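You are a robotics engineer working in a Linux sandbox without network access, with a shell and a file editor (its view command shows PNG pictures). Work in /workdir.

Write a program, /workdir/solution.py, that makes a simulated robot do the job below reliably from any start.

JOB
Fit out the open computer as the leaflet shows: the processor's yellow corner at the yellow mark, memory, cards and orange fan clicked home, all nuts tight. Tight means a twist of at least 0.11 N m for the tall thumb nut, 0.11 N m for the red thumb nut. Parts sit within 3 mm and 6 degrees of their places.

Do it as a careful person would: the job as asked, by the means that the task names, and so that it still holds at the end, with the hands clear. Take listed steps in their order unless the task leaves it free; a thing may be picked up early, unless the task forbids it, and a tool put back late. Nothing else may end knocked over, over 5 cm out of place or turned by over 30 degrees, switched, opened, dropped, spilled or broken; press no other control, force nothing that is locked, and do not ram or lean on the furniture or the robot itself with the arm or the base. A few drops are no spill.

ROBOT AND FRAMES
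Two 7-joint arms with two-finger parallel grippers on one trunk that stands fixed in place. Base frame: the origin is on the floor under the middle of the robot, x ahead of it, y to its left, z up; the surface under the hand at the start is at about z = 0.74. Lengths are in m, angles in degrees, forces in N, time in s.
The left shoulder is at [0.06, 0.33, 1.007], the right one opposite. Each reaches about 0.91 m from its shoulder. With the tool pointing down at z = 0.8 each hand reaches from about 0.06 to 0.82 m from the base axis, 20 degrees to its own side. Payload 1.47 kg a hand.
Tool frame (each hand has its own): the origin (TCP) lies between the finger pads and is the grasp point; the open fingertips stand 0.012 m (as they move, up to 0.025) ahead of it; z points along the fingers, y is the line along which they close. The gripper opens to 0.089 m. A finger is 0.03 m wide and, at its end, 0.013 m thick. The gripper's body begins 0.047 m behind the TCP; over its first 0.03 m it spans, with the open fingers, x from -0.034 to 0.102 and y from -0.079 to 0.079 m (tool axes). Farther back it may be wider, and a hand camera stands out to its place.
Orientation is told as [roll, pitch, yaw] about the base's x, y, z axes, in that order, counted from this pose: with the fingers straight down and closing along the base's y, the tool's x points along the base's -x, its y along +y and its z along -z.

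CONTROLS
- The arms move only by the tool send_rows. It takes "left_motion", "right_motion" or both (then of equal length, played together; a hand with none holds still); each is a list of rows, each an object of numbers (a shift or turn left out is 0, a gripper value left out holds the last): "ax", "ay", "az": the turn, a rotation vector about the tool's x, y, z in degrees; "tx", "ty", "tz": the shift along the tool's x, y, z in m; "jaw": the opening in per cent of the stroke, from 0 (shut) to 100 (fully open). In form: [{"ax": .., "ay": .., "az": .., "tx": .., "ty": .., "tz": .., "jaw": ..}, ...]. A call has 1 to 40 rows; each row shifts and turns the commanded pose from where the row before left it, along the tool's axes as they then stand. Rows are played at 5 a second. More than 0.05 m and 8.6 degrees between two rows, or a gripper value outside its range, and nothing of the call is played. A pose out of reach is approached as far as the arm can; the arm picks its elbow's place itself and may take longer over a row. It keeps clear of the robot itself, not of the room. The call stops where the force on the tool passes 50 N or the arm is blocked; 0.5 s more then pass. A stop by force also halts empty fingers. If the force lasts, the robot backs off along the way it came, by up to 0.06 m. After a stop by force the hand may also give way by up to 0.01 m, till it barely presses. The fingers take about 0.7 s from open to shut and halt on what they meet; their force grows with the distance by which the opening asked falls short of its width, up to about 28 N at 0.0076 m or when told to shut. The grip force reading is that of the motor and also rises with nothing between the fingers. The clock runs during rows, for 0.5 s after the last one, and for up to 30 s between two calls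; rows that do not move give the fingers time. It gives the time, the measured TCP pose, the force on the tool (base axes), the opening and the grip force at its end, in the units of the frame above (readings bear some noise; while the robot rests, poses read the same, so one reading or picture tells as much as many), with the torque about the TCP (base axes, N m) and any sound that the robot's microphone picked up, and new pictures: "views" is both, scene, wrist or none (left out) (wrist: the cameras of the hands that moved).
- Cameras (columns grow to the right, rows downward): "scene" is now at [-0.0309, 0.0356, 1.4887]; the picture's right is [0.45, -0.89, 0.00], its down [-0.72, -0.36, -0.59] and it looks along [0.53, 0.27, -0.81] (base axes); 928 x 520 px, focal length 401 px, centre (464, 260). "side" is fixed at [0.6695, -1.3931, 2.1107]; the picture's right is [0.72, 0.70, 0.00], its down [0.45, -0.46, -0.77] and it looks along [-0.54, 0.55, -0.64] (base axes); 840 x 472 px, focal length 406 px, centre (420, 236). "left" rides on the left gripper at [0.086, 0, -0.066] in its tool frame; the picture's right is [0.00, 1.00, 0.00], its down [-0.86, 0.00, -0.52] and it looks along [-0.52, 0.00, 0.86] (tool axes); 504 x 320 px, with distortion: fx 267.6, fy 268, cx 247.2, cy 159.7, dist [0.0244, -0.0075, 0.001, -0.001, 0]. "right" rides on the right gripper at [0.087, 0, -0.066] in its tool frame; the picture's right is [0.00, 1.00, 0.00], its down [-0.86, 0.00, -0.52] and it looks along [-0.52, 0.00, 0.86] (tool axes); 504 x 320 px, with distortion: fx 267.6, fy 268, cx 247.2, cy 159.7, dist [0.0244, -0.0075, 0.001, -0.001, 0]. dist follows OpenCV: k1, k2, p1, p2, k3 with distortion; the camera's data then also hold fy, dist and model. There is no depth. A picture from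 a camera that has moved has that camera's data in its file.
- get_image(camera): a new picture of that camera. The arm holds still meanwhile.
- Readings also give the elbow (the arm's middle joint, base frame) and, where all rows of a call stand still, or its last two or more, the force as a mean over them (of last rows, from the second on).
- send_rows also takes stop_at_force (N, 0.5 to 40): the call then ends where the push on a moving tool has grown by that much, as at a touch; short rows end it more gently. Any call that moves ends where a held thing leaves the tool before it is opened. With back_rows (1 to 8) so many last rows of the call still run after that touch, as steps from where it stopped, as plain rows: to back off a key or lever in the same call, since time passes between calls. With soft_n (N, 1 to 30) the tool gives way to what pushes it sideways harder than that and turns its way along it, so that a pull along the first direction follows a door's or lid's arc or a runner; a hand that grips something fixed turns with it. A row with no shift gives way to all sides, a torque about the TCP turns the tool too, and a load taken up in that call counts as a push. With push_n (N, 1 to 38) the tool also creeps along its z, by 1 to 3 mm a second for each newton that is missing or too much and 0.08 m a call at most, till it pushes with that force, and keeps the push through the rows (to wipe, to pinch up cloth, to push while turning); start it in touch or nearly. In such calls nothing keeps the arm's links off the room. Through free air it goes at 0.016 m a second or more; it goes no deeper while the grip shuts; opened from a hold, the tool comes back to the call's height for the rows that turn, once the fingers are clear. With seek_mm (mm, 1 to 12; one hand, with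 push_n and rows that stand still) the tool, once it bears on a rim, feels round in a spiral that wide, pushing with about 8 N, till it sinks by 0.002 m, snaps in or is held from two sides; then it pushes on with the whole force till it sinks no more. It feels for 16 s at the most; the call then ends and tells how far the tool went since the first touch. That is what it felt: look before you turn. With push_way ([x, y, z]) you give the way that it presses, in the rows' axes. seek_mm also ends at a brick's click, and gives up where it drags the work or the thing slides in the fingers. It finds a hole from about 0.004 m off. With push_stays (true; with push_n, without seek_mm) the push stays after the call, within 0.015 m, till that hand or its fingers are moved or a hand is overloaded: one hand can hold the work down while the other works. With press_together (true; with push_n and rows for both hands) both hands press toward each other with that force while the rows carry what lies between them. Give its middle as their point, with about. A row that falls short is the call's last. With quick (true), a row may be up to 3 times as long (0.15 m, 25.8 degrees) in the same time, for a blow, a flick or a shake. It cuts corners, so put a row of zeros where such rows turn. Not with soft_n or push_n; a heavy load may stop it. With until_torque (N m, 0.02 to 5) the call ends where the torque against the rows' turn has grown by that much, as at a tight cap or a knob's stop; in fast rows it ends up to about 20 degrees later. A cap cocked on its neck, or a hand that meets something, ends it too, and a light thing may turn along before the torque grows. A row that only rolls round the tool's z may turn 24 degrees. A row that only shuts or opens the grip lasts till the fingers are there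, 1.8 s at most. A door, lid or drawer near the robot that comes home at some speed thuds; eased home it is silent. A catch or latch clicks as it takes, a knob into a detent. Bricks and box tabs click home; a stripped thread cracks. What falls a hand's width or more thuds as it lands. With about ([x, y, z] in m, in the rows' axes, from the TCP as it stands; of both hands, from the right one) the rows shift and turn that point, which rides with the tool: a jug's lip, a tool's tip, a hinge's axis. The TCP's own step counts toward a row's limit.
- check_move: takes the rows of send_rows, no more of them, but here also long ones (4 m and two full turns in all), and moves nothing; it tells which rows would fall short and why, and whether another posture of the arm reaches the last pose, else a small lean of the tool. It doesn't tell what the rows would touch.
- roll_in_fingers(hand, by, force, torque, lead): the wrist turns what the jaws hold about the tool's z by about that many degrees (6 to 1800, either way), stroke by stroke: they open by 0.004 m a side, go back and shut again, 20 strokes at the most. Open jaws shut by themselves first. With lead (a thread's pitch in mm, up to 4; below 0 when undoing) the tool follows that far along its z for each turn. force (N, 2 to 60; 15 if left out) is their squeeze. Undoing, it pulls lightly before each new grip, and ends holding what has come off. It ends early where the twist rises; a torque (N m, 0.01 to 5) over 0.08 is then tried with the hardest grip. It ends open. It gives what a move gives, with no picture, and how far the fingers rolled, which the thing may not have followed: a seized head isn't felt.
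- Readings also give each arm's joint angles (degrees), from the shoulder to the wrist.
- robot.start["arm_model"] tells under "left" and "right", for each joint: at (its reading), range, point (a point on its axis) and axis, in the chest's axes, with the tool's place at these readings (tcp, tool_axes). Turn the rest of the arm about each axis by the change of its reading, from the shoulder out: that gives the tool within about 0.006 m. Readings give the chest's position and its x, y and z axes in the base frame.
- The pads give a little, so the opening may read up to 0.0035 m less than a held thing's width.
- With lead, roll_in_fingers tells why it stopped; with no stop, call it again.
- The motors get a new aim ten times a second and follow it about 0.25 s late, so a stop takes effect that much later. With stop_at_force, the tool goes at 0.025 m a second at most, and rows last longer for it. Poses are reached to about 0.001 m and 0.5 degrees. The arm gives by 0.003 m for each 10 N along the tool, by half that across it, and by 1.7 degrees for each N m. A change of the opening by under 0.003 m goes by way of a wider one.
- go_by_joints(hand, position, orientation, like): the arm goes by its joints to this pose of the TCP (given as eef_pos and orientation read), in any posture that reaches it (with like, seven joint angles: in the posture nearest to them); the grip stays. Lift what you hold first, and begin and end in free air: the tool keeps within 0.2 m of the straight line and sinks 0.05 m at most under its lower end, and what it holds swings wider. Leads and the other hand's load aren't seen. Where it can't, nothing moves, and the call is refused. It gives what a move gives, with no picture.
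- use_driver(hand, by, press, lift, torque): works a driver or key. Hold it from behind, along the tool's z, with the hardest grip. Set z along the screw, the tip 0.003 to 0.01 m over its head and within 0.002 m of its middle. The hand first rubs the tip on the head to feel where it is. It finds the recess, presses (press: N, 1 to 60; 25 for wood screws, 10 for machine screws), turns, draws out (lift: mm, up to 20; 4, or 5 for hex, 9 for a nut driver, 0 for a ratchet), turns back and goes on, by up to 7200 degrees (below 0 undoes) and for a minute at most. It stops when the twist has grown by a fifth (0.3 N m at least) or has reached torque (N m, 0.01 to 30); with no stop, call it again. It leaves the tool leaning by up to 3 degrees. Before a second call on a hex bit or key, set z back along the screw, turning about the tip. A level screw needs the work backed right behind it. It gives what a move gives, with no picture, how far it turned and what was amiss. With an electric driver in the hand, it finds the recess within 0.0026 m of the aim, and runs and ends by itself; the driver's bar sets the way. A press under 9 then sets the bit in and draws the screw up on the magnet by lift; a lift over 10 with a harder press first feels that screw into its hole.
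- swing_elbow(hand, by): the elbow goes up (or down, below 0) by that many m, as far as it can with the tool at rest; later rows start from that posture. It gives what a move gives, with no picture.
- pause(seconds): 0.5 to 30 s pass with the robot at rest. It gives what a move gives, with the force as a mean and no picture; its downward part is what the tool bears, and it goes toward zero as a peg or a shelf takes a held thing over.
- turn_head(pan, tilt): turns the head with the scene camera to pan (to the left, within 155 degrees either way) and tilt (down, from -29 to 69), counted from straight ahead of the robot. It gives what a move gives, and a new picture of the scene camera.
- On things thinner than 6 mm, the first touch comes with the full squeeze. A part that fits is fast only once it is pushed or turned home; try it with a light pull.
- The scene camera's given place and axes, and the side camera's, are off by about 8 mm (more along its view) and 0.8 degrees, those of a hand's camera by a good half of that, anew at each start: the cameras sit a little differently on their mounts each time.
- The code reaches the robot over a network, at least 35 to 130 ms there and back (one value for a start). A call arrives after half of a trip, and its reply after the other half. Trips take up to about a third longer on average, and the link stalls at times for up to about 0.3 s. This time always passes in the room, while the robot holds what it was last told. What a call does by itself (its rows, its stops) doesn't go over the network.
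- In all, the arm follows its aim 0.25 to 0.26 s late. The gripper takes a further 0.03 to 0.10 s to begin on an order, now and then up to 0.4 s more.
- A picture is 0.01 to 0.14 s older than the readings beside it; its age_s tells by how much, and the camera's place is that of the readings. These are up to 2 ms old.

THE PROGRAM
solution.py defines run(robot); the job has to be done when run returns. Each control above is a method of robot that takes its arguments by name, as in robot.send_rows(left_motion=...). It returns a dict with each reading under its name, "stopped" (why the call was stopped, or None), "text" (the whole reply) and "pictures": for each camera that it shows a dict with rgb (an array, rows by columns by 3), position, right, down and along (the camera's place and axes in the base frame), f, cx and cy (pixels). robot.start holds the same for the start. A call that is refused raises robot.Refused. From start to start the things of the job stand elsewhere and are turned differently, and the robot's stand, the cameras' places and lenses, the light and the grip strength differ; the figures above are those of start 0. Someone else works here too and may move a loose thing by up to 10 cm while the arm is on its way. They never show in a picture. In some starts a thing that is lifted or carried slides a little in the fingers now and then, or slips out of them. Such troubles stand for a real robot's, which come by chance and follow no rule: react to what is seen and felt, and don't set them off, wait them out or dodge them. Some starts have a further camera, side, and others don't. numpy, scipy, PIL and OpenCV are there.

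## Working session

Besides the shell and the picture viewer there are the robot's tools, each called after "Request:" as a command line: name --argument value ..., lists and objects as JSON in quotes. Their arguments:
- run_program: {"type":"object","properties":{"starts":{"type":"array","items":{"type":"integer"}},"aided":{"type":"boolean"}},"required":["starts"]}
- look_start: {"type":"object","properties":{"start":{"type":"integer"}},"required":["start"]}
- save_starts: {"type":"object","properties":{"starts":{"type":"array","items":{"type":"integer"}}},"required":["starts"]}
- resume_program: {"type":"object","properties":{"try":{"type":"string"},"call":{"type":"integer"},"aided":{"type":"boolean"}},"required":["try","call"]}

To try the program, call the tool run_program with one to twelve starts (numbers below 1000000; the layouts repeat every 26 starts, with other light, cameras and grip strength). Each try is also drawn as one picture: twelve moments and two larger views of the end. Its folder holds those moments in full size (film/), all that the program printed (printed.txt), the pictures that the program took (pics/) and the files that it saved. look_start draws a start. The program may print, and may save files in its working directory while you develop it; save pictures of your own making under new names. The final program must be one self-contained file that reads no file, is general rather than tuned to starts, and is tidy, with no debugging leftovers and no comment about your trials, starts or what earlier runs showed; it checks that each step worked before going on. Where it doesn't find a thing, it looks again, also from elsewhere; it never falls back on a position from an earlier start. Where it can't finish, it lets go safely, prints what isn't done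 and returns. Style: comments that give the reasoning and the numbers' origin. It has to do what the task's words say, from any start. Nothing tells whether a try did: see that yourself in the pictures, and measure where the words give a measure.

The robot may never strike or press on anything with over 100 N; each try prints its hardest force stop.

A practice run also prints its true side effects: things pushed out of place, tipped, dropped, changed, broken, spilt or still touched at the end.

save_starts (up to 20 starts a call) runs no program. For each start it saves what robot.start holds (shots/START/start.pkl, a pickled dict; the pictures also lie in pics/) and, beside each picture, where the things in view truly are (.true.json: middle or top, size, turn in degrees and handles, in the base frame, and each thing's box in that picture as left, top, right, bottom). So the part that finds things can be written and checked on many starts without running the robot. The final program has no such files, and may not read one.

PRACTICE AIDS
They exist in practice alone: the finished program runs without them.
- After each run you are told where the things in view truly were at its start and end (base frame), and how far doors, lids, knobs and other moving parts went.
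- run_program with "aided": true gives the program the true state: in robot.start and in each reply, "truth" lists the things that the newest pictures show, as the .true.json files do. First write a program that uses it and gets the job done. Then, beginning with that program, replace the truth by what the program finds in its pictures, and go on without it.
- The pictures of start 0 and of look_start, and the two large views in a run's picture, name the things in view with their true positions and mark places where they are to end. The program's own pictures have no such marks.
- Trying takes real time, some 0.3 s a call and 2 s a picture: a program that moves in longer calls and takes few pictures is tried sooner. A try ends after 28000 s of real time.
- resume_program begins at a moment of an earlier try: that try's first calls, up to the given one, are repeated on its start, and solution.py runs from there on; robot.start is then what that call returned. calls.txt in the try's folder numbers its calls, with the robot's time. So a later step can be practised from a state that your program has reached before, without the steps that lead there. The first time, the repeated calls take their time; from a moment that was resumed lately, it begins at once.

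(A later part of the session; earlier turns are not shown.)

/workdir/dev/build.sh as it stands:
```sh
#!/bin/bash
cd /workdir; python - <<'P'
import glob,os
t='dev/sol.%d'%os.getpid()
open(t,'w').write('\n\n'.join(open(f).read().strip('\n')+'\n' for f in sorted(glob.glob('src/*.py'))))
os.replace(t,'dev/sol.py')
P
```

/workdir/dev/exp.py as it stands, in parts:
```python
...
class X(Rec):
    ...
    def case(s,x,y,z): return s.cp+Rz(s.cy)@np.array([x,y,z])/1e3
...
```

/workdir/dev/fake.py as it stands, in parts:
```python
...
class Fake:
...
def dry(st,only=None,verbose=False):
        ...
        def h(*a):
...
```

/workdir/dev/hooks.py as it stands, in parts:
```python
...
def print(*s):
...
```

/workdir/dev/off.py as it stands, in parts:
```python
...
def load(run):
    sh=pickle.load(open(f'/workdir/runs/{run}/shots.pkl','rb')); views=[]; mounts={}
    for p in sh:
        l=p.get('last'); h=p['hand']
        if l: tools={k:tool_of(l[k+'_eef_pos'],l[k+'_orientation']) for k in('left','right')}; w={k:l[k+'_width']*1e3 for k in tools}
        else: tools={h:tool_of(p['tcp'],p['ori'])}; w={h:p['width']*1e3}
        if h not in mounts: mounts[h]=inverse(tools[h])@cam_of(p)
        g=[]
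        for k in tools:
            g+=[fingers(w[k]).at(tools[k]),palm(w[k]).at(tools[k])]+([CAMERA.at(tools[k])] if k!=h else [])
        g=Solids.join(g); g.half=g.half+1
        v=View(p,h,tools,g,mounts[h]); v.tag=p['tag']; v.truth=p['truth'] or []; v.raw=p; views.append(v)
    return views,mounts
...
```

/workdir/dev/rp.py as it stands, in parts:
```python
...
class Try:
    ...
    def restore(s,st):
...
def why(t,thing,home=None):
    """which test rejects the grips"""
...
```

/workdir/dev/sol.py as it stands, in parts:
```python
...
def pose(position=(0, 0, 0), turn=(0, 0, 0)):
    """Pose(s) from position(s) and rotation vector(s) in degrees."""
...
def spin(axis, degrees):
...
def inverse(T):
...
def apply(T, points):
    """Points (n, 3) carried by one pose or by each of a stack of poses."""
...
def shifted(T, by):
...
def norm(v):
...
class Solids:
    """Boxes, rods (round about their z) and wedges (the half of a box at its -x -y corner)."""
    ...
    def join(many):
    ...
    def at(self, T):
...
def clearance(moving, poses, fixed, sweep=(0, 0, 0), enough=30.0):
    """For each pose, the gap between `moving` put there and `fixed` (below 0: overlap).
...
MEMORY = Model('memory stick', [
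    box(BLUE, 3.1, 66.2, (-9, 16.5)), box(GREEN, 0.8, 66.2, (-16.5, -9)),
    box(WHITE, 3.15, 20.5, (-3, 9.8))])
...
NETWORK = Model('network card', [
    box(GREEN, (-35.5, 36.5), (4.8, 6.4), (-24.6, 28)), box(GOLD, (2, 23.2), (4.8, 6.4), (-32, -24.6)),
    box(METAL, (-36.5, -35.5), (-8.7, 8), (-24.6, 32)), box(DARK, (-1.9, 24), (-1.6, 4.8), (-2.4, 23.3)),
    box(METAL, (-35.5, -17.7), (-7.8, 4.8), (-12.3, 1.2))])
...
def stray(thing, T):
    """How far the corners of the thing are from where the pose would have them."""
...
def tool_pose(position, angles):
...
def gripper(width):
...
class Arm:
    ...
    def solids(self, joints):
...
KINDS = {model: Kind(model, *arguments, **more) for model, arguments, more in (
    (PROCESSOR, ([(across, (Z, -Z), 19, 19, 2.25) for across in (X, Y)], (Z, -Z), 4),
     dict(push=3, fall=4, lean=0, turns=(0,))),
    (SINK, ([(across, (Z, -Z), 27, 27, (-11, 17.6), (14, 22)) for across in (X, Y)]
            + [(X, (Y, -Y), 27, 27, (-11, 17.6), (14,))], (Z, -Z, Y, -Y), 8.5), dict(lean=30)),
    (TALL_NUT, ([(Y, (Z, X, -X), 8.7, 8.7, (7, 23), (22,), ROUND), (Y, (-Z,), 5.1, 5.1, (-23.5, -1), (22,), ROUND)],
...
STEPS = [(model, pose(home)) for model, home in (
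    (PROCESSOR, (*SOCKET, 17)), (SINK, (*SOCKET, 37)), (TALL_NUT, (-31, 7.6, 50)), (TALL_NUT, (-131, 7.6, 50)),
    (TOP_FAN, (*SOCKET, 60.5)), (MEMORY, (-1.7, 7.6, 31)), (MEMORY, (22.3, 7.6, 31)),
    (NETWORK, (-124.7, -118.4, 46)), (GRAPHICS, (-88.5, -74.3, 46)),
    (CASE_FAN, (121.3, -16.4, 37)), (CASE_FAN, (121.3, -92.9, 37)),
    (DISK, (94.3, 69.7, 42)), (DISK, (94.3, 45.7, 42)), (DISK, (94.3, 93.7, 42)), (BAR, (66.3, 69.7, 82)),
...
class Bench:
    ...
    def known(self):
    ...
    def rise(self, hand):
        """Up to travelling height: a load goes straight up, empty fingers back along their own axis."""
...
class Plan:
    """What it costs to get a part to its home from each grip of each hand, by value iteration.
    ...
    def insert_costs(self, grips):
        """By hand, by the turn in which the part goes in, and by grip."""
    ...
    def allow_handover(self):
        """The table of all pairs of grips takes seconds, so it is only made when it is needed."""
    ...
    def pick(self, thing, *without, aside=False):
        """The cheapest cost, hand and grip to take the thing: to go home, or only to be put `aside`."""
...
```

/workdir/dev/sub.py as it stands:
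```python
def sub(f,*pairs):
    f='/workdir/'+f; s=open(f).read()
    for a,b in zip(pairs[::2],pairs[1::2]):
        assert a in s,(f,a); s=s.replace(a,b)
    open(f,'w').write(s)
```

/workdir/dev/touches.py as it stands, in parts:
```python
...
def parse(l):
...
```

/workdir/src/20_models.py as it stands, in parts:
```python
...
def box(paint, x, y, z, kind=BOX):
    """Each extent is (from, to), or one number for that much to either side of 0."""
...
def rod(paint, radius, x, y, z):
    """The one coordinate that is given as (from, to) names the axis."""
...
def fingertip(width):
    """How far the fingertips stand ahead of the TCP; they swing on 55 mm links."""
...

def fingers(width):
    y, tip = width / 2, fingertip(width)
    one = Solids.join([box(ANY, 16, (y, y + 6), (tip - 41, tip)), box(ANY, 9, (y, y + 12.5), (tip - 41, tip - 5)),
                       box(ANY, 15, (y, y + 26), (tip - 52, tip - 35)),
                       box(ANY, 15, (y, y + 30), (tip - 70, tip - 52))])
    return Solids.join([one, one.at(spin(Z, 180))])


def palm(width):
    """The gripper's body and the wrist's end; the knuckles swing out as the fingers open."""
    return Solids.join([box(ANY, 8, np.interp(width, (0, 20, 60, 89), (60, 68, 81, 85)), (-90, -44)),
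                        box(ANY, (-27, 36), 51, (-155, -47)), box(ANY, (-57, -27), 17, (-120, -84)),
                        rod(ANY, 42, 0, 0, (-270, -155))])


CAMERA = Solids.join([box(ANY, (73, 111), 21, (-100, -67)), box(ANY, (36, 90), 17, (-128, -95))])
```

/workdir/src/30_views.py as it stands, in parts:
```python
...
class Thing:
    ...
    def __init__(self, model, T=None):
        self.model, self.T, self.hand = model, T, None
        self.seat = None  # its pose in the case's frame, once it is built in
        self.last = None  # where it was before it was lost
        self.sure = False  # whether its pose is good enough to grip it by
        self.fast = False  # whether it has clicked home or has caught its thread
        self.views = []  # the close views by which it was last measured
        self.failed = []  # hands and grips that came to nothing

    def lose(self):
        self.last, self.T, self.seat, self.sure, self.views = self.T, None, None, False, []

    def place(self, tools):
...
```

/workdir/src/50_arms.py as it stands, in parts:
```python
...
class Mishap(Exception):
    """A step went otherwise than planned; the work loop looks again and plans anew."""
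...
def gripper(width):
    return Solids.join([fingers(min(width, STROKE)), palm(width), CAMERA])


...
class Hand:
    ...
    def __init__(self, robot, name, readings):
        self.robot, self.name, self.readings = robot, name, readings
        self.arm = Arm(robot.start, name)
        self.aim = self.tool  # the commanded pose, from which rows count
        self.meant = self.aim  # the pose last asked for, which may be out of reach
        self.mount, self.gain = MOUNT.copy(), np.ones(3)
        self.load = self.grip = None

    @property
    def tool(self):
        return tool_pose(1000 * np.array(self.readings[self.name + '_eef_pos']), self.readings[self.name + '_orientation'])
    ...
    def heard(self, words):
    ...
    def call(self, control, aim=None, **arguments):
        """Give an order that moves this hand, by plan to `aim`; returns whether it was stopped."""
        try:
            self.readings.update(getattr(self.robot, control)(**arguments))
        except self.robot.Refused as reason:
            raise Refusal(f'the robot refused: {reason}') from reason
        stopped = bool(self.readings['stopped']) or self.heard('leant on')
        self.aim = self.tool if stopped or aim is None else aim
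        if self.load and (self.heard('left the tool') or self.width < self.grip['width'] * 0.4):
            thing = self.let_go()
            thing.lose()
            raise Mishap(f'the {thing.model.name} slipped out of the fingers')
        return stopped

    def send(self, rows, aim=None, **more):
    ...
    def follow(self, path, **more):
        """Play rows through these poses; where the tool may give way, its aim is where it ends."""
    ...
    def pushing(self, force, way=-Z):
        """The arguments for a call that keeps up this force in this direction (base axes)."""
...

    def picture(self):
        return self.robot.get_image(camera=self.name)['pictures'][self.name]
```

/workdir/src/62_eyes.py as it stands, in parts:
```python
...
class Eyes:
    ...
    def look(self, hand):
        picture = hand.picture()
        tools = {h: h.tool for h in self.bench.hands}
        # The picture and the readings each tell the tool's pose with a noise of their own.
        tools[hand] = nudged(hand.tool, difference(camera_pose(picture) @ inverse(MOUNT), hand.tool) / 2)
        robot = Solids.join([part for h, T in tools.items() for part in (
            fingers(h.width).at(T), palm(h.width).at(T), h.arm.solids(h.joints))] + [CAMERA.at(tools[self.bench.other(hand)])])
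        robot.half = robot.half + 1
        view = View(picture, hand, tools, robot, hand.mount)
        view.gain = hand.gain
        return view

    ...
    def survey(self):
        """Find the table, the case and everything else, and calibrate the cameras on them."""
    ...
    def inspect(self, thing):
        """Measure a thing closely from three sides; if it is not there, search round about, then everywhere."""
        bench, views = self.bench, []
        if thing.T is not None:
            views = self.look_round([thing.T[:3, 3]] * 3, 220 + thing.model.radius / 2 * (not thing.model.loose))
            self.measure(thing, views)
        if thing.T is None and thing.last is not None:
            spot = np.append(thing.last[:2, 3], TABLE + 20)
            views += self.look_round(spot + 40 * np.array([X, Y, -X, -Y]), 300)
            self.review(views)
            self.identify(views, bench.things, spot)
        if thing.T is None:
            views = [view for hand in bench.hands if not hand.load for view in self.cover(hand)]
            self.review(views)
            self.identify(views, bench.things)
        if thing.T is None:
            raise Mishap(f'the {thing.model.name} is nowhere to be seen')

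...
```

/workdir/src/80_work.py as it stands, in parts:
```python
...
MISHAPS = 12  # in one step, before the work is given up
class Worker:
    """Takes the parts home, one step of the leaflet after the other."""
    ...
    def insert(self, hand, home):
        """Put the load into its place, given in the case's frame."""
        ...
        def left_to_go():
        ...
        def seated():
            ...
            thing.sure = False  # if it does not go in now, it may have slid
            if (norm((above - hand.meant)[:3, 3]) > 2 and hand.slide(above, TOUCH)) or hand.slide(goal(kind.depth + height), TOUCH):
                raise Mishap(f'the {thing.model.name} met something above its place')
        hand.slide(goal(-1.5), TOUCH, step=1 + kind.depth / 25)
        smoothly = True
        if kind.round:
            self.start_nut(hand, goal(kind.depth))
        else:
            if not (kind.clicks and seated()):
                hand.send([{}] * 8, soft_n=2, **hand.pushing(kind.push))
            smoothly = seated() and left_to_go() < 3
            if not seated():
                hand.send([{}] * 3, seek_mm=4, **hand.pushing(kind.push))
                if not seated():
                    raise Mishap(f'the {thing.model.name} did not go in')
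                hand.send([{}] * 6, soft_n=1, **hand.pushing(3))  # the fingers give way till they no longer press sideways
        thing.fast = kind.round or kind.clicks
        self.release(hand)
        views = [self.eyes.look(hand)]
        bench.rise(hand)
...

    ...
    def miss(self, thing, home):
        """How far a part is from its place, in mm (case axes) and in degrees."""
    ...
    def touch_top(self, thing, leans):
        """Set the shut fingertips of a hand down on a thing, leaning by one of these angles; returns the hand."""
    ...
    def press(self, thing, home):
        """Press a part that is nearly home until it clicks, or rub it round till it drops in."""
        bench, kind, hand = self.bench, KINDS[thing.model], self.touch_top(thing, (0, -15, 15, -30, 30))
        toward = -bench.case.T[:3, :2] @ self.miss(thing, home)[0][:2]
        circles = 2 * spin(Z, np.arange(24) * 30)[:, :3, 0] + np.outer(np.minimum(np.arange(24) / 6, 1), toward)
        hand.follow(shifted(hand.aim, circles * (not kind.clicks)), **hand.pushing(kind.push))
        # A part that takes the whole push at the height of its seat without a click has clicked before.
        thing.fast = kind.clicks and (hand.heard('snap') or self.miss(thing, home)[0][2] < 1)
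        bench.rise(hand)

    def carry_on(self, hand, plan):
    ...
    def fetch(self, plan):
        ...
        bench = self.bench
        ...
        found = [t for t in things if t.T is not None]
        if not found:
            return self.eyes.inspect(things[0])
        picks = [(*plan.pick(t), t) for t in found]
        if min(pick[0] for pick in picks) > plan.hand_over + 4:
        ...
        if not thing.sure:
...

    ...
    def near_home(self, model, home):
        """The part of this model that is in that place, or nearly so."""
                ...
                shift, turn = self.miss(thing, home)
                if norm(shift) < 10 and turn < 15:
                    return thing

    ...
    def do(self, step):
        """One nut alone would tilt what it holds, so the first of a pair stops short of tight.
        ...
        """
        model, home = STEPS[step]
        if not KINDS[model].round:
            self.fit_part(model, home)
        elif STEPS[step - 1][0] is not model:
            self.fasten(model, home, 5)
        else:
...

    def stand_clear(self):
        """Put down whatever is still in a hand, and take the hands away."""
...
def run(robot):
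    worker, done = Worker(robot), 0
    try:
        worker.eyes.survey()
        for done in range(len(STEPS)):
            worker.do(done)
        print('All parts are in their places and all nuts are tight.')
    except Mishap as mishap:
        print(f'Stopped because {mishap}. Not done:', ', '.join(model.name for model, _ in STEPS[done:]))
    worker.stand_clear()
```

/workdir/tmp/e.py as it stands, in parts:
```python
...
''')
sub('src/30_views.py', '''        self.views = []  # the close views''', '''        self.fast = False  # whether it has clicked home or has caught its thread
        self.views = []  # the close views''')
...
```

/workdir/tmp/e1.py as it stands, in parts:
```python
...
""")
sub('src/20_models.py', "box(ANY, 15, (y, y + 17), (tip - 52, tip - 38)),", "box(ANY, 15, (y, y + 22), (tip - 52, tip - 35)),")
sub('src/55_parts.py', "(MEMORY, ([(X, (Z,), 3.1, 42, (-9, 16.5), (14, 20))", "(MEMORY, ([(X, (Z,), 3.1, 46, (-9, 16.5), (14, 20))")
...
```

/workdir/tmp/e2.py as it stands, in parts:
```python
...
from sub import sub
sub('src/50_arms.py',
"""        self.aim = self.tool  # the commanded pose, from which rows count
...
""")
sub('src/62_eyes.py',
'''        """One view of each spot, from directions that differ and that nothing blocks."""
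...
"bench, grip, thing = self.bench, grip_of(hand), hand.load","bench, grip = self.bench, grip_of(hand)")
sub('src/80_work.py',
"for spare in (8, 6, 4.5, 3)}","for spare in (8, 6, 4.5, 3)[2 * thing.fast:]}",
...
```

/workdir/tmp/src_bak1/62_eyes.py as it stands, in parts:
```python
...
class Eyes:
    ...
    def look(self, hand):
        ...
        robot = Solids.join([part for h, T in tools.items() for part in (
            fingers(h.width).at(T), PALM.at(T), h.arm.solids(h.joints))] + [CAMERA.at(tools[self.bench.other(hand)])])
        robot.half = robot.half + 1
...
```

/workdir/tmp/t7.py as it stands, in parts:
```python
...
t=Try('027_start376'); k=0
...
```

```bash
cd /workdir && cp -r src /tmp/src_before_033 && cat > /tmp/p1.py <<'E'
import sys; sys.path.insert(0,'dev')
from sub import sub
sub('src/20_models.py','''def fingers(width):
    y, tip = width / 2, fingertip(width)
    one = Solids.join([box(ANY, 16, (y, y + 6), (tip - 41, tip)), box(ANY, 9, (y, y + 12.5), (tip - 41, tip - 5)),
                       box(ANY, 15, (y, y + 26), (tip - 52, tip - 35)),
                       box(ANY, 15, (y, y + 30), (tip - 70, tip - 52))])
''','''def fingers(width):
    """Each is a pad with a rib on its back, under a link whose size was measured by touch."""
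    y, tip = width / 2, fingertip(width)
    one = Solids.join([box(ANY, 16, (y, y + 6), (tip - 41, tip)), box(ANY, 9, (y, y + 12.5), (tip - 41, tip - 5)),
                       box(ANY, 15, (y, y + 37), (tip - 70, tip - 34))])
''')
sub('src/30_views.py','''        self.last = None  # where it was before it was lost
''','''        self.last = None  # where it was before it was lost
        self.sought = True  # false from when it is lost until it has been looked for
''','''        self.last, self.T, self.seat, self.sure, self.views = self.T, None, None, False, []
''','''        self.last, self.T, self.seat, self.views = self.T, None, None, []
        self.sure = self.sought = False
''')
sub('src/62_eyes.py','''        if thing.T is None:
            raise Mishap(f'the {thing.model.name} is nowhere to be seen')''','''        thing.sought = True
        if thing.T is None:
            raise Mishap(f'the {thing.model.name} is nowhere to be seen')''')
sub('src/50_arms.py','''        self.load = self.grip = None

''','''        self.load = self.grip = None
        self.pops = 0  # how often a part that had clicked home was heard to come out again

''','''        stopped = bool(self.readings['stopped'])''','''        self.pops += self.heard('pop')
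        stopped = bool(self.readings['stopped'])''','''    def picture(self):''','''    def ease_off(self):
        """Give way after a push, which leaves the commanded pose 0.6 mm deeper than the tool for each N."""
        self.send([{}] * 6, soft_n=1, **self.pushing(3))

    def picture(self):''')
sub('src/80_work.py','''            if not (kind.clicks and seated()):
                hand.send([{}] * 8, soft_n=2, **hand.pushing(kind.push))
            smoothly = seated() and left_to_go() < 3
            if not seated():
                hand.send([{}] * 3, seek_mm=4, **hand.pushing(kind.push))
                if not seated():
                    raise Mishap(f'the {thing.model.name} did not go in')
                hand.send([{}] * 6, soft_n=1, **hand.pushing(3))  # the fingers give way till they no longer press sideways
''','''            if not (kind.clicks and seated()):
                hand.send([{}] * 8, soft_n=2, **hand.pushing(kind.push))
            smoothly = seated() and left_to_go() < 3
            if not seated():
                hand.send([{}] * 3, seek_mm=4, **hand.pushing(kind.push))
                if not seated():
                    raise Mishap(f'the {thing.model.name} did not go in')
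            if kind.clicks or not smoothly:
                hand.ease_off()
''','''        """Press a part that is nearly home until it clicks, or rub it round till it drops in."""
        bench, kind, hand = self.bench, KINDS[thing.model], self.touch_top(thing, (0, -15, 15, -30, 30))
        toward = -bench.case.T[:3, :2] @ self.miss(thing, home)[0][:2]
        circles = 2 * spin(Z, np.arange(24) * 30)[:, :3, 0] + np.outer(np.minimum(np.arange(24) / 6, 1), toward)
        hand.follow(shifted(hand.aim, circles * (not kind.clicks)), **hand.pushing(kind.push))
        # A part that takes the whole push at the height of its seat without a click has clicked before.
        thing.fast = kind.clicks and (hand.heard('snap') or self.miss(thing, home)[0][2] < 1)
        bench.rise(hand)
''','''        """Draw the top of a part that is nearly home over its place; press till it clicks, or rub it round till it drops in."""
        bench, kind, hand = self.bench, KINDS[thing.model], self.touch_top(thing, (0, -15, 15, -30, 30))
        seat = min(bench.case.T @ home @ kind.turns, key=lambda T: stray(thing, T))
        tips = hand.tool @ pose(fingertip(0) * Z)
        toward = (seat @ inverse(thing.T) @ tips - tips)[:3, 3] * (1, 1, 0)
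        way = np.outer(np.minimum(np.arange(24) / 6, 1), toward)
        if kind.clicks:
            if norm(toward) > 3:
                hand.follow(shifted(hand.aim, way[:8]), **hand.pushing(3))
            hand.send([{}] * 10, soft_n=2, **hand.pushing(kind.push))
            # A part that takes the whole push at the height of its seat without a click has clicked before.
            thing.fast = hand.heard('snap') or self.miss(thing, home)[0][2] < 1 and norm(toward) < 3
            hand.ease_off()
        else:
            hand.follow(shifted(hand.aim, way + 2 * spin(Z, np.arange(24) * 30)[:, :3, 0]), **hand.pushing(kind.push))
        bench.rise(hand)
''','''        if not found:
            return self.eyes.inspect(things[0])
''','''        dropped = [t for t in bench.things if t.model.loose and t.T is None and not t.sought]
        if dropped or not found:  # what was dropped may lie in the way of the others
            return self.eyes.inspect((dropped + things)[0])
''','''                if norm(shift) < 10 and turn < 15:''','''                if norm(shift) < 10 and turn < 15 + 10 * KINDS[model].clicks:''',
'''        model, home = STEPS[step]
        if not KINDS[model].round:
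''','''        model, home = STEPS[step]
        if there := self.near_home(model, home):  # the step is done again, as the part may have come loose
            there.seat, there.fast, there.sure = None, False, False
        if not KINDS[model].round:
''','''    worker, done = Worker(robot), 0
    try:
        worker.eyes.survey()
        for done in range(len(STEPS)):
            worker.do(done)
        print('All parts are in their places and all nuts are tight.')
    except Mishap as mishap:
        print(f'Stopped because {mishap}. Not done:', ', '.join(model.name for model, _ in STEPS[done:]))
''','''    worker, steps = Worker(robot), list(range(len(STEPS)))
    try:
        worker.eyes.survey()
        worker.work_off(steps)
        print('All parts are in their places and all nuts are tight.')
    except Mishap as mishap:
        print(f'Stopped because {mishap}. Not done:', ', '.join(STEPS[step][0].name for step in steps))
''','''    def stand_clear(self):''','''    def work_off(self, steps):
        """Do these steps and strike them from the list.

        A pop does not tell which part has come out of its catch, so all that have clicked are pressed again.
        """
        pops = 0
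        while steps:
            self.do(steps[0])
            del steps[0]
            before, pops = pops, sum(hand.pops for hand in self.bench.hands)
            if pops > before:
                steps[:0] = [k for k, (model, _) in enumerate(STEPS) if KINDS[model].clicks and k not in steps]
            if pops > MISHAPS:
                raise Mishap('parts keep coming out of their catches')

    def stand_clear(self):''')
E
python3 /tmp/p1.py && dev/build.sh && (for a in "2 17 21" "7 12 18"; do python3 dev/fake.py $a > /tmp/f_$(echo $a | cut -c1).txt 2>&1 & done; wait; cat /tmp/f_2.txt /tmp/f_7.txt)
```

```text
2 cpu 60 t 1646 go 70  proc:L3i heat:Li tall:L15v15 tall:Li tall:L45v45 tall:Li oran:Li memo:Li memo:L15i15 netw:Li grap:Li case:Li case:Li disk:Li disk:Li disk:L45i45 clam:Li red:R15v15 red:Li red:L45v45 red:Li powe:Li
17 cpu 95 t 1716 go 77  proc:Rv proc:Li heat:Li tall:Li tall:Li oran:Li memo:Li memo:L15i15 netw:L1>R49i45 grap:L>R46i45 case:Li case:L4i disk:Li disk:Li disk:L30i30 clam:Li red:L15v15 red:Li red:R45v45 red:Li powe:Li
21 cpu 90 t 1569 go 61 [missing] FAIL(processor)  heat:Li tall:Li tall:R15v15 tall:Li oran:Li memo:Li memo:L15i15 netw:L>R46i45 grap:Li case:Li case:L15i15 disk:Li disk:Li disk:Li clam:Li red:R15v15 red:Li red:L15v15 red:Li powe:Li
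7 cpu 56 t 1680 go 68  proc:L45v45 proc:Li heat:Li tall:Li tall:L60v60 tall:Li oran:Li memo:Li memo:L15i15 netw:Li grap:Li case:Li case:Li disk:Li disk:Li disk:Li clam:Li red:R15v15 red:Li red:L30v30 red:Li powe:Li
12 cpu 46 t 1565 go 67  proc:R15v15 proc:Li heat:L30i30 tall:Li tall:Li oran:Li memo:Li memo:L30i30 netw:Li grap:Li case:Li case:Li disk:Li disk:Li disk:L15i15 clam:Li red:Li red:R30v30 red:Li powe:Li
18 cpu 79 t 1587 go 56  proc:L15v15 proc:Li heat:Li tall:Li tall:L30v30 tall:Li oran:Li memo:Li memo:L15i15 netw:L9i15 grap:L6>R45i15 case:Li case:Li disk:Li disk:Li disk:Li clam:Li red:L5i red:L5i powe:Li
```

```bash
cd /workdir && cat > /tmp/e3.py <<'E'
import sys; sys.path.insert(0,'/workdir/dev')
from touches import *
K=Solids.join([box(ANY,5,(65,75),(-58,-44)),box(ANY,5,(68,82),(-72,-58))]); K=Solids.join([K,K.at(spin(Z,180))])
for run in sorted(glob.glob('runs/032*')):
    t=Try(run[5:]); sts=[e[-1] for e in t.ev if e[0]!='view']; cur=None; out=[]
    for l in open(run+'/log.txt',errors='ignore'):
        c=parse(l)
        if not c or c['p'][2]>860: continue
        s=[x for x in sts if x['calls']<=c['n']]
        if not s: continue
        if s[-1] is not cur: cur=s[-1]; t.restore(cur)
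        T=tool_pose(c['p'],c['o'])
        for th in t.b.known:
            if th.hand: continue
            g=clearance(K,T,th.model.solids.at(th.T))[0]
            if g<1: out.append(f"{c['t']:.0f} {th.model.name} {g:.0f} w{c['w']:.0f}{' STOP' if c['stop'] else ''}")
    print(run[-3:],out[:6])
E
python3 /tmp/e3.py
```

```text
392 []
394 ['1966 case -2 w38', '1968 case 1 w22']
396 []
403 []
404 []
407 []
408 []
409 []
410 []
412 []
413 []
414 []
```

```bash
cd /workdir && grep -n "palm(" src/*.py dev/*.py | cut -c1-140; cat > /tmp/p2.py <<'E'
import sys; sys.path.insert(0,'dev')
from sub import sub
sub('src/20_models.py','''def palm(width):
    """The gripper's body and the wrist's end; the knuckles swing out as the fingers open."""
    return Solids.join([box(ANY, 8, np.interp(width, (0, 20, 60, 89), (60, 68, 81, 85)), (-90, -44)),
                        box(ANY, (-27, 36), 51, (-155, -47)), box(ANY, (-57, -27), 17, (-120, -84)),
                        rod(ANY, 42, 0, 0, (-270, -155))])


CAMERA''','''# The gripper's body with its two outer knuckles, which stand out at any opening, and the wrist's end.
PALM = Solids.join([box(ANY, 8, 76, (-57, -43)), box(ANY, 8, 84, (-90, -57)), box(ANY, (-27, 36), 51, (-155, -47)),
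                    box(ANY, (-57, -27), 17, (-120, -84)), rod(ANY, 42, 0, 0, (-270, -155))])
CAMERA''')
sub('src/50_arms.py','palm(width)','PALM')
sub('src/62_eyes.py','palm(h.width).at(T)','PALM.at(T)')
sub('dev/off.py','palm(w[k])','PALM')
E
python3 /tmp/p2.py && dev/build.sh && (for a in "17 22 0 10" "18 1 24 8"; do python3 dev/fake.py $a > /tmp/f_$(echo $a | cut -c1-2).txt 2>&1 & done; wait; cat /tmp/f_17.txt /tmp/f_18.txt)
```

```text
src/20_models.py:186:def palm(width):
src/50_arms.py:25:    return Solids.join([fingers(min(width, STROKE)), palm(width), CAMERA])
src/62_eyes.py:36:            fingers(h.width).at(T), palm(h.width).at(T), h.arm.solids(h.joints))] + [CAMERA.at(tools[self.bench.other(hand
dev/off.py:21:            g+=[fingers(w[k]).at(tools[k]),palm(w[k]).at(tools[k])]+([CAMERA.at(tools[k])] if k!=h else [])
dev/sol.py:394:def palm(width):
dev/sol.py:991:    return Solids.join([fingers(min(width, STROKE)), palm(width), CAMERA])
dev/sol.py:1464:            fingers(h.width).at(T), palm(h.width).at(T), h.arm.solids(h.joints))] + [CAMERA.at(tools[self.bench.other(hand)]
17 cpu 95 t 1716 go 78  proc:Rv proc:Li heat:Li tall:Li tall:Li oran:Li memo:Li memo:L15i15 netw:L1>R49i45 grap:L>R46i45 case:Li case:L4i disk:Li disk:Li disk:L30i30 clam:Li red:L15v15 red:Li red:R45v45 red:Li powe:Li
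22 cpu 75 t 1626 go 66  proc:Rv proc:Li heat:Li tall:Li tall:Li oran:Li memo:Li memo:L15i15 netw:L23i30 grap:Li case:Li case:Li disk:Li disk:L2i disk:L2i clam:Li red:Li red:R30>L74v30 red:Li powe:Li
0 cpu 75 t 1595 go 70  proc:L18v60 proc:Li heat:Li tall:Li tall:Li oran:Li memo:Li memo:L15i15 netw:L3>R62i45 grap:Li case:Li case:Lv case:Li disk:Li disk:Li disk:Li clam:Li red:Li red:Li powe:Li
10 cpu 63 t 1595 go 70  proc:R2v15 proc:Li heat:L15i15 tall:Li tall:Li oran:Li memo:Li memo:L15i15 netw:L5>R55i30 grap:L61>R55i15 case:Li case:Li disk:Li disk:Li disk:Li clam:Li red:Li red:Li powe:Li
18 cpu 83 t 1584 go 56  proc:L15v15 proc:Li heat:Li tall:Li tall:L30v30 tall:Li oran:Li memo:Li memo:L15i15 netw:L9i15 grap:L6>R45i15 case:Li case:Li disk:Li disk:Li disk:Li clam:Li red:L5i red:L5i powe:Li
1 cpu 71 t 1557 go 61  proc:L14i heat:Li tall:Li tall:Li oran:Li memo:Li memo:L15i15[there is no way to grip the network card] FAIL(network card)  grap:L>R45i30 case:Li case:Li disk:Li disk:Li disk:Li clam:Li red:L15v15 red:Li red:L30v30 red:Li powe:Li
24 cpu 55 t 1548 go 56  proc:L15v15 proc:Li heat:Li tall:Li tall:Li oran:Li memo:Li memo:L15i15 netw:L15i15 grap:L27>R41i30 case:Li case:Li disk:L1i disk:Li disk:Li clam:Li red:Li red:Li powe:Li
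8 cpu 101 t 1636 go 63  proc:R15v15 proc:Li heat:Li tall:L15v15 tall:Li tall:L15v15 tall:Li oran:Li memo:Li memo:L16i15 netw:L11>R46i15 grap:Li case:Li case:Li disk:Li disk:Li disk:Li clam:Li red:Li red:Li powe:Li
```

```bash
cd /workdir && cat dev/gap.py | cut -c1-220; cat > /tmp/e4.py <<'E'
import sys; sys.path.insert(0,'/workdir/dev')
from rp import *
w=dry(1,only=[5])
class T: b=w.bench
th=[t for t in w.bench.things if t.model is NETWORK][0]
print(th.T.round(2))
p=why(T,th)
print(p.pick(th)[0]); p.allow_handover(); print(p.pick(th)[0], p.pick(th,aside=True)[0])
p=why(T,th)
for o in w.bench.known:
    if o is not th and norm((o.T-th.T)[:3,3])<250: print(o.model.name,o.T[:3,3].round(),p.pick(th,o)[0])
E
python3 /tmp/e4.py
```

```text
"""gap.py LAYOUT MODEL: why the parts of a model cannot be gripped in a saved world"""
import sys; sys.path.insert(0,'/workdir/dev')
from rp import *
def load(st):
    r=Fake(); w=Worker(r); b=w.bench; r.hands={h.name:h for h in b.hands}
    table,W=world(st); b.set_table(table)
    for m,T in W:
        t=next((t for t in b.things if t.model is m and t.T is None),None)
        if t and T is not None: t.T=T; freedom(t); t.T=upright(t); t.sure=True
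    w.b=b; return w
if __name__=='__main__':
    for a in sys.argv[1:]:
        st,name=a.split(':'); w=load(int(st)); print('==',st,'table',w.b.x,w.b.y)
        for t in w.b.known:
            if t.model.name.startswith(name):
                p=Plan(w.b,t.model,dict(STEPS)[t.model]); p.allow_handover(); c=p.pick(t)[0]
                print('up',t.T[2,:3].round(2),'cost',round(c,1))
                if c>30: why(w,t)
1 cpu 1 t 58 go 3  memo:Li
[[  0.99   0.14   0.08 534.43]
 [  0.1   -0.12  -0.99 524.68]
 [ -0.12   0.98  -0.13 760.03]
 [  0.     0.     0.     1.  ]]
network card at [534.43 524.68 760.03] grips 416 finite onward [98 40] finite inserts [98 40] min [0.16 2.34]
  tilt 10 excess [-183.  243.] gap -3.9 disk drive onward [inf inf] w 73.0
  tilt 10 excess [-183.  243.] gap -3.9 disk drive onward [inf inf] w 73.0
  tilt 24 excess [-194.  195.] gap -4.3 case onward [inf inf] w 73.0
  tilt 24 excess [-194.  202.] gap -6.9 disk drive onward [inf inf] w 73.0
  tilt 24 excess [-194.  202.] gap -6.9 disk drive onward [inf inf] w 73.0
  tilt 38 excess [-201.  169.] gap -8.1 disk drive onward [inf inf] w 73.0
  tilt 10 excess [-181.  250.] gap -11.8 disk drive onward [inf inf] w 73.0
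  tilt 10 excess [-181.  250.] gap -11.8 disk drive onward [inf inf] w 73.0
inf
inf inf
network card at [534.43 524.68 760.03] grips 416 finite onward [416 416] finite inserts [98 40] min [0.16 2.34]
  tilt 10 excess [-183.  243.] gap -3.9 disk drive onward [19.8 17.1] w 73.0
  tilt 10 excess [-183.  243.] gap -3.9 disk drive onward [19.8 18.9] w 73.0
  tilt 24 excess [-194.  195.] gap -4.3 case onward [22.3 19.8] w 73.0
  tilt 24 excess [-194.  202.] gap -6.9 disk drive onward [21.3 19. ] w 73.0
  tilt 24 excess [-194.  202.] gap -6.9 disk drive onward [21.3 20.4] w 73.0
  tilt 38 excess [-201.  169.] gap -8.1 disk drive onward [34.3 24.3] w 73.0
  tilt 10 excess [-181.  250.] gap -11.8 disk drive onward [19.4 16.9] w 73.0
  tilt 10 excess [-181.  250.] gap -11.8 disk drive onward [19.4 18.5] w 73.0
case [527. 300. 740.] 21.654835942219318
leaflet [726. 436. 740.] inf
rack [566. 581. 740.] inf
graphics card [582. 707. 748.] inf
disk drive [609. 581. 788.] 22.90468979899769
disk drive [651. 579. 788.] inf
disk drive [693. 579. 788.] inf
memory stick [535. 301. 771.] inf
memory stick [440. 584. 768.] inf
clamp bar [383. 603. 745.] inf
```

```bash
cd /workdir && cat > /tmp/e3.py <<'E'
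import sys; sys.path.insert(0,'/workdir/dev')
from touches import *
pts=[]
for run in sorted(glob.glob('runs/032*')+glob.glob('runs/027*')):
    if not os.path.exists(run+'/rec.pkl'): continue
    t=Try(run[5:]); sts=[e[-1] for e in t.ev if e[0]!='view']; cur=None; out=[]
    L=[c for c in map(parse,open(run+'/log.txt',errors='ignore')) if c]
    for c,n in zip(L,L[1:]):
        if c['p'][2]>860 or c['c']!='se': continue
        s=[x for x in sts if x['calls']<=c['n']]
        if not s: continue
        if s[-1] is not cur: cur=s[-1]; t.restore(cur)
        T=tool_pose(c['p'],c['o'])
        for th in t.b.known[1:]:
            if th.hand or norm(th.T[:3,3]-c['p'])>th.model.radius+110: continue
            P=apply(inverse(T)@th.T,th.model.edge_point)
            Q=np.column_stack([np.abs(P[:,0]),np.abs(P[:,1])-c['w']/2,fingertip(c['w'])-P[:,2]])
            k=(Q[:,0]<17)&(Q[:,1]>13)&(Q[:,1]<42)&(Q[:,2]>25)&(Q[:,2]<70)
            if k.any():
                q=Q[k]; depth=np.minimum.reduce([17-q[:,0],42-q[:,1],q[:,2]-25]); j=depth.argmax()
                if depth[j]>3: pts.append((run[-3:],int(c['t']),th.model.name[:7],*q[j].round(),round(c['w']),'STOP' if c['stop'] else '','push' if 'push' in c['what'] else '',np.round(norm(c['F']))))
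seen=set()
for p in sorted(pts,key=lambda p:(p[2],p[4]-p[5])):
    key=(p[0],p[1]//12,p[2])
    if key in seen: continue
    seen.add(key)
    if p[5]>31 and p[4]<38 and p[3]<15: print(*p)
E
python3 /tmp/e3.py 2>&1 | sed 's/\.0//g' | awk '{printf "%s | ", $0} NR%3==0 {print ""}' | head -50
```

```text
392 1545 case 11 16 39 18   2 | 385 1303 case 14 34 55 68   1 | 409 1212 case 10 35 54 11   5 | 
372 1017 case 11 34 52 12   5 | 374 1454 case 14 35 53 68   1 | 379 1054 case 13 36 54 11   3 | 
404 1038 case 11 34 52 11   4 | 365 887 case 1 18 35 27   1 | 365 1029 case 11 36 53 11   4 | 
374 1133 case 9 35 52 11   4 | 380 988 case 10 35 52 11   2 | 394 1008 case 10 35 52 11   3 | 
408 1117 case 11 35 52 11   3 | 364 972 case 11 36 52 11   3 | 368 1404 case 1 19 35 27   1 | 
369 780 case 2 20 36 26   0 | 385 904 case 1 21 37 26   0 | 396 1210 case 10 35 51 11   5 | 
403 1025 case 11 35 51 11   5 | 407 988 case 10 35 51 11   4 | 412 1015 case 11 35 51 11   5 | 
413 909 case 1 20 36 27   1 | 364 1197 case 1 29 44 71   1 | 370 1164 case 11 36 51 12   1 | 
404 845 case 2 20 35 26   0 | 407 852 case 1 20 35 27   1 | 409 999 case 2 21 36 27   1 | 
409 1210 case 13 37 52 6  push 12 | 374 948 case 0 21 35 27   1 | 379 887 case 1 21 35 26   1 | 
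396 989 case 1 22 36 27   1 | 403 880 case 0 20 34 26   2 | 408 1115 case 12 37 51 6  push 16 | 
410 892 case 1 21 35 27   0 | 364 821 case 5 24 37 26   1 | 374 1084 case 10 37 50 6  push 16 | 
385 1036 case 11 36 49 11   3 | 392 943 case 2 21 34 27   1 | 394 859 case 1 21 34 26   1 | 
412 858 case 2 20 33 26   1 | 376 998 case 5 24 36 26   1 | 380 841 case 6 24 36 26   1 | 
414 1115 case 5 25 36 26   1 | 368 1581 case 12 36 42 12   1 | 408 899 case 4 29 34 26   0 | 
413 1115 case 5 37 42 6  push 16 | 385 1027 case 11 37 39 6   1 | 374 723 case 7 32 32 18 STOP  1 | 
374 1126 case 11 37 34 6   2 | 403 1019 case 12 36 33 6   1 | 368 457 case fa 7 35 55 51   1 | 
368 509 case fa 7 33 49 54 STOP  1 | 368 552 case fa 7 35 49 50 STOP  1 | 368 593 case fa 6 34 33 50 STOP  1 | 
412 1096 disk dr 9 30 47 14   1 | 408 1143 disk dr 11 35 45 20   1 | 410 1296 disk dr 8 22 32 26   1 | 
412 1044 disk dr 4 30 40 14 STOP  0 | 374 1503 disk dr 7 24 33 25   1 | 376 1269 disk dr 4 27 36 31   1 | 
380 1240 disk dr 5 27 36 31   1 | 403 1235 disk dr 7 24 33 26   2 | 369 1141 disk dr 2 28 36 31   1 | 
371 622 disk dr 6 25 33 26   0 | 372 1327 disk dr 7 26 34 26   1 | 380 1381 disk dr 7 25 33 26   0 | 
385 1369 disk dr 8 24 32 26   1 | 364 1100 disk dr 2 29 36 32   1 | 370 1238 disk dr 4 29 36 31   1 | 
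396 1270 disk dr 4 29 36 31   0 | 404 1348 disk dr 6 26 33 26   1 | 409 1348 disk dr 3 30 37 27   0 | 
412 1069 disk dr 3 31 38 14 STOP  2 | 372 1203 disk dr 3 31 37 30   1 | 407 1364 disk dr 8 27 33 26   1 | 
413 1191 disk dr 5 30 36 27   0 | 385 1188 disk dr 4 30 35 31   1 | 392 1264 disk dr 5 31 36 27   1 | 
412 1134 disk dr 6 31 36 27   1 | 371 441 disk dr 5 29 33 31   0 | 364 1251 disk dr 7 31 34 10   1 | 
403 1085 disk dr 6 32 35 27   1 | 404 1175 disk dr 5 31 34 27   1 | 408 1412 disk dr 6 30 33 10   1 | 
410 1153 disk dr 6 32 35 27   1 | 376 1415 disk dr 8 31 33 10   1 | 413 1348 disk dr 9 30 32 10   2 | 
368 1856 disk dr 7 32 33 10   1 | 370 1375 disk dr 9 32 33 10   1 | 392 1428 disk dr 7 33 34 26   1 | 
379 1376 disk dr 9 32 32 10   1 | 394 1414 disk dr 8 32 32 10   1 | 412 1285 disk dr 6 33 33 26   1 | 
396 1272 disk dr 9 37 36 15   1 | 403 1236 disk dr 7 33 32 10   1 | 404 1176 disk dr 9 37 35 15   1 | 
414 1638 disk dr 8 37 32 68   1 | 407 248 heat si 6 30 34 54 STOP  1 | 407 214 heat si 6 30 33 33 STOP  1 | 
392 1858 leaflet 1 35 52 37   1 | 372 596 leaflet 6 29 35 34   1 | 370 1100 network 4 25 36 18 STOP  2 | 
371 335 network 4 25 36 18 STOP  1 | 371 359 network 3 25 36 18   3 | 379 982 network 1 30 41 19   3 | 
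368 1491 network 2 29 39 18   3 | 376 1122 network 3 31 41 18 STOP  2 | 376 1149 network 5 31 41 15 STOP  1 | 
392 1173 network 5 30 39 22   1 | 410 1009 network 2 28 36 12 STOP  2 | 394 935 network 7 29 36 22   2 | 
396 1151 network 5 30 37 22   0 | 396 1152 network 9 37 44 6   1 | 410 1035 network 3 29 36 12 STOP  2 | 
413 1039 network 5 27 34 12 STOP  1 | 392 1122 network 4 29 35 12 STOP  2 | 394 936 network 11 37 43 6   0 | 
403 956 network 7 32 38 22   1 | 410 1059 network 2 29 35 12   0 | 413 1068 network 5 29 35 12 STOP  1 | 
376 1180 network 4 31 36 15   1 | 413 1094 network 4 31 36 12   3 | 414 1202 network 10 29 34 22 STOP  2 | 
392 1098 network 7 29 33 12 STOP  2 | 414 1330 network 9 30 34 22 STOP  2 | 371 360 network 4 31 34 6   6 | 
392 1147 network 3 31 34 12 STOP  2 | 414 1228 network 5 33 34 12 STOP  1 | 414 1280 network 7 33 34 12 STOP  0 | 
414 1437 network 6 32 33 22 STOP  1 | 414 1359 network 7 34 34 12 STOP  2 | 414 1516 network 7 33 33 12 STOP  1 | 
414 1383 network 7 34 33 12 STOP  1 | 414 1411 network 5 35 33 12 STOP  1 | 392 1376 power s 8 20 33 75   1 | 
414 240 tall th 10 37 50 53   1 | 365 185 tall th 6 31 43 44   4 | 410 1082 tall th 7 35 39 11   5 | 
413 1117 tall th 6 35 38 11   3 | 369 234 tall th 12 37 36 54 STOP  1 | 
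```

```bash
cd /workdir && cat > /tmp/p2.py <<'E'
import sys; sys.path.insert(0,'dev')
from sub import sub
sub('src/20_models.py','''                       box(ANY, 15, (y, y + 37), (tip - 70, tip - 34))])''','''                       box(ANY, 15, (y, y + 20), (tip - 70, tip - 38)), box(ANY, 11, (y, y + 36), (tip - 70, tip - 37))])''',
'under a link whose size','under two links; the outer one\'s size')
E
python3 /tmp/p2.py && dev/build.sh && (for a in "1 4 5 6 3 9" "14 15 16 19 20 23"; do python3 dev/fake.py $a > /tmp/f_$(echo $a | cut -c1-2 | tr -d ' ').txt 2>&1 & done; wait; cat /tmp/f_1.txt /tmp/f_14.txt); grep -a "NETW:\| >[LR]\|  V[0-9]" -A1 runs/027_start365/log.txt | cut -c1-110 | head
```

```text
Still running in the background as job /tmp/bash_jobs.1000/b131fbd9a2a0 (pid 6241).
```

```bash
cd /workdir && cat /tmp/bash_jobs.1000/b131fbd9a2a0/stdout
```

```text
1 cpu 118 t 1639 go 66  proc:L14i heat:Li tall:Li tall:Li oran:Li memo:Li memo:L15i15 netw:L10>R45i30 grap:L>R45i30 case:Li case:Li disk:Li disk:Li disk:Li clam:Li red:L15v15 red:Li red:L30v30 red:Li powe:Li
4 cpu 85 t 1643 go 67  proc:R9v30 proc:Li heat:Li tall:Li tall:Li oran:Li memo:Li memo:L15i15 netw:Li grap:L>R46i15 case:Li case:Li disk:Li disk:Li disk:Li clam:Li red:R13v15 red:Li red:L30v30 red:Li powe:Li
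5 cpu 70 t 1618 go 65  proc:R15v proc:Li heat:Li tall:Li tall:Li oran:Li memo:Li memo:L15i15 netw:L4v22 netw:R8>L45i15 grap:Li case:Li case:Li disk:Li disk:Li disk:Li clam:Li red:L3i red:Li powe:Li
6 cpu 91 t 1603 go 60  proc:L41v30 proc:Li heat:Li tall:Li tall:L15v15 tall:Li oran:Li memo:Li memo:L15i15 netw:Li grap:Li case:Li case:Li disk:Li disk:Li disk:Li clam:Li red:Ri red:L15v15 red:Li powe:Li
3 cpu 0 t 0 go 0  EXC   File "/workdir/dev/fake.py", line 31, in world |     d=pickle.load(open(f'/workdir/tmp/w{st}.pkl','rb')); c=d['table'] |                   ~~~~^^^^^^^^^^^^^^^^^^^^^^^^^^^^^^^^ | FileNotFoundError: [Errno 2] No such file or directory: '/workdir/tmp/w3.pkl'
9 cpu 78 t 1587 go 59  proc:Li heat:Li tall:Li tall:L30v30 tall:Li oran:Li memo:Li memo:L15i15 netw:Li grap:Li case:Li case:Li disk:Li disk:Li disk:L15i15 clam:Li red:L30v30 red:Li red:L30v30 red:Li powe:Li
14 cpu 85 t 1603 go 59  proc:L30v30 proc:Li heat:Li tall:Li tall:Li oran:Li memo:Li memo:L15i15 netw:L9>R46i30 grap:Li case:Li case:Li disk:Li disk:Li disk:Li clam:Li red:Li red:L15v15 red:Li powe:Li
15 cpu 121 t 1585 go 62  proc:Li heat:Li tall:Li tall:L15v15 tall:Li oran:Li memo:Li memo:L15i15 netw:Li grap:L>R45i30 case:Li case:Li disk:Li disk:Li disk:Li clam:Li red:Li red:Rv red:Li powe:Li
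16 cpu 90 t 1591 go 58  proc:Li heat:Li tall:Li tall:Li oran:Li memo:Li memo:L15i15 netw:L5>R46i30 grap:Li case:Li case:Li disk:Li disk:Li disk:Li clam:Li red:L15v15 red:Li red:L15v15 red:Li powe:Li
19 cpu 91 t 1607 go 65  proc:L14i heat:Li tall:Li tall:L30v30 tall:Li oran:Li memo:Li memo:L15i15 netw:L30>R61i15 grap:Li case:Li case:Li disk:Li disk:Li disk:L1i clam:Li red:Li red:L15v15 red:Li powe:Li
20 cpu 96 t 1655 go 67  proc:Rv proc:Li heat:Li tall:Li tall:L15v15 tall:Li oran:Li memo:Li memo:L15i15 netw:Li grap:Li case:Li case:Li disk:Li disk:Li disk:Li clam:Li red:L30v30 red:Li red:R45v45 red:Li powe:Li
23 cpu 66 t 1543 go 59  proc:R30v30 proc:Li heat:Li tall:Li tall:L15v15 tall:Li oran:Li memo:Li memo:L15i15 netw:Li grap:Li[missing] FAIL(case fan)  FAIL(case fan)  disk:L1i disk:L2i disk:L14i15 clam:Li red:L30v30 red:Li red:L45v45 red:Li powe:Li
 192.5 c 170 #76     V45
 198.1 c 170 #77       . go l     -> [631.5 425.7 907. ] [   0.3   13.5 -177.2] F [ 0.1 -0.5  0.2] w37.6 dt5.6
--
1057.1 c 235 #314    NETW:L21
1057.1 c 235 #314    grip [ 1.   0.   0.   0.  -1.  -0.3  0.  19.6  6.7] 73.0
--
1087.7 c 243 #324    >R41
1087.7 c 243 #324    grip [ 0.   1.   0.  -0.7  0.  -0.7  9.9  2.4 28.7] 8.0
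--
1214.0 c 282 #363    >R45
```

```bash
cd /workdir && cat > /tmp/e4.py <<'E'
import sys; sys.path.insert(0,'/workdir/dev')
from rp import *
for st in (9,16):
    w=dry(st,only=[0,1,2,3,4,5]); b=w.bench
    th=[t for t in b.things if t.model is MEMORY and t.seat is None][0]
    p=Plan(b,MEMORY,STEPS[6][1]); c,h,g=p.pick(th); print(c,g['T'][:3,1:].T.ravel().round(2))
    ins=p.insert_costs(g[None])[0,:,0]; T=b.case.T@p.home@p.kind.turns[ins.argmin()]@g['T']; print(ins,(inverse(b.case.T)@T)[:3,2:].T.round(2))
    G=gripper(12.2)
    for name,tool,skip in (('insert',T,None),('pick',th.T@g['T'],th)):
      for o in b.known[1:]:
        if o is th: continue
        gs=[clearance(G[k:k+1],tool,o.model.solids.at(o.T))[0] for k in range(len(G))]
        if min(gs)<9: print(' ',name,o.model.name,[(k,round(x,1)) for k,x in enumerate(gs) if x<9])
    k=np.argsort(p.onward[0])[:14]
    for i in k[::2]: print('   ',p.onward[0,i].round(2),p.grips['cost'][i].round(2),p.grips['T'][i][:3,2:].T.ravel().round(2))
E
python3 /tmp/e4.py
```

```text
9 cpu 16 t 654 go 22  proc:Li heat:Li tall:Li tall:L30v30 tall:Li oran:Li memo:Li
5.376831528589608 [ 1.    0.    0.    0.   -0.26 -0.97  0.    3.12 29.92]
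[ inf 1.65] [[ 0.    0.26 -0.97]
 [22.3   4.48 60.92]]
  insert case [(7, np.float64(5.1))]
  insert memory stick [(0, np.float64(8.7)), (1, np.float64(2.3))]
  insert tall thumb nut [(3, np.float64(2.5))]
  pick network card [(7, np.float64(-0.5))]
    2.03 0.34 [ 0.    0.26 -0.97  0.   -3.05 23.92]
    2.03 0.34 [ 0.   -0.26 -0.97  0.    3.05 23.92]
    2.69 1.04 [ 0.    0.26 -0.97  0.   -3.12 29.92]
    2.69 1.04 [ 0.   -0.26 -0.97  0.    3.12 29.92]
    2.74 0.6 [  0.     0.    -1.     0.   -30.    21.14]
    3.22 1.08 [ 0.    0.   -1.    0.   30.   27.14]
    3.68 0.94 [  0.     0.26  -0.97   0.   -33.05  23.92]
16 cpu 9 t 606 go 18  proc:Li heat:Li tall:Li tall:Li oran:Li memo:Li
2.431510105756405 [-1.    0.    0.    0.   -0.26 -0.97  0.    3.05 23.92]
[inf 1.8] [[ 0.    0.26 -0.97]
 [22.3   4.55 54.92]]
  insert case [(0, np.float64(8.2)), (3, np.float64(5.1)), (4, np.float64(8.2))]
  insert memory stick [(4, np.float64(8.7)), (5, np.float64(2.3))]
  insert tall thumb nut [(7, np.float64(2.5))]
  pick rack [(0, np.float64(5.5)), (4, np.float64(5.5))]
    2.15 0.34 [ 0.    0.26 -0.97  0.   -3.05 23.92]
    2.74 0.6 [  0.     0.    -1.     0.   -30.    21.14]
    2.8 1.04 [ 0.   -0.26 -0.97  0.    3.12 29.92]
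    3.22 1.08 [ 0.    0.   -1.    0.   30.   27.14]
    3.68 0.94 [  0.     0.26  -0.97   0.   -33.05  23.92]
    3.92 0.94 [ 0.   -0.26 -0.97  0.   33.05 23.92]
    3.98 1.64 [ 0.   -0.26 -0.97  0.   33.12 29.92]
```

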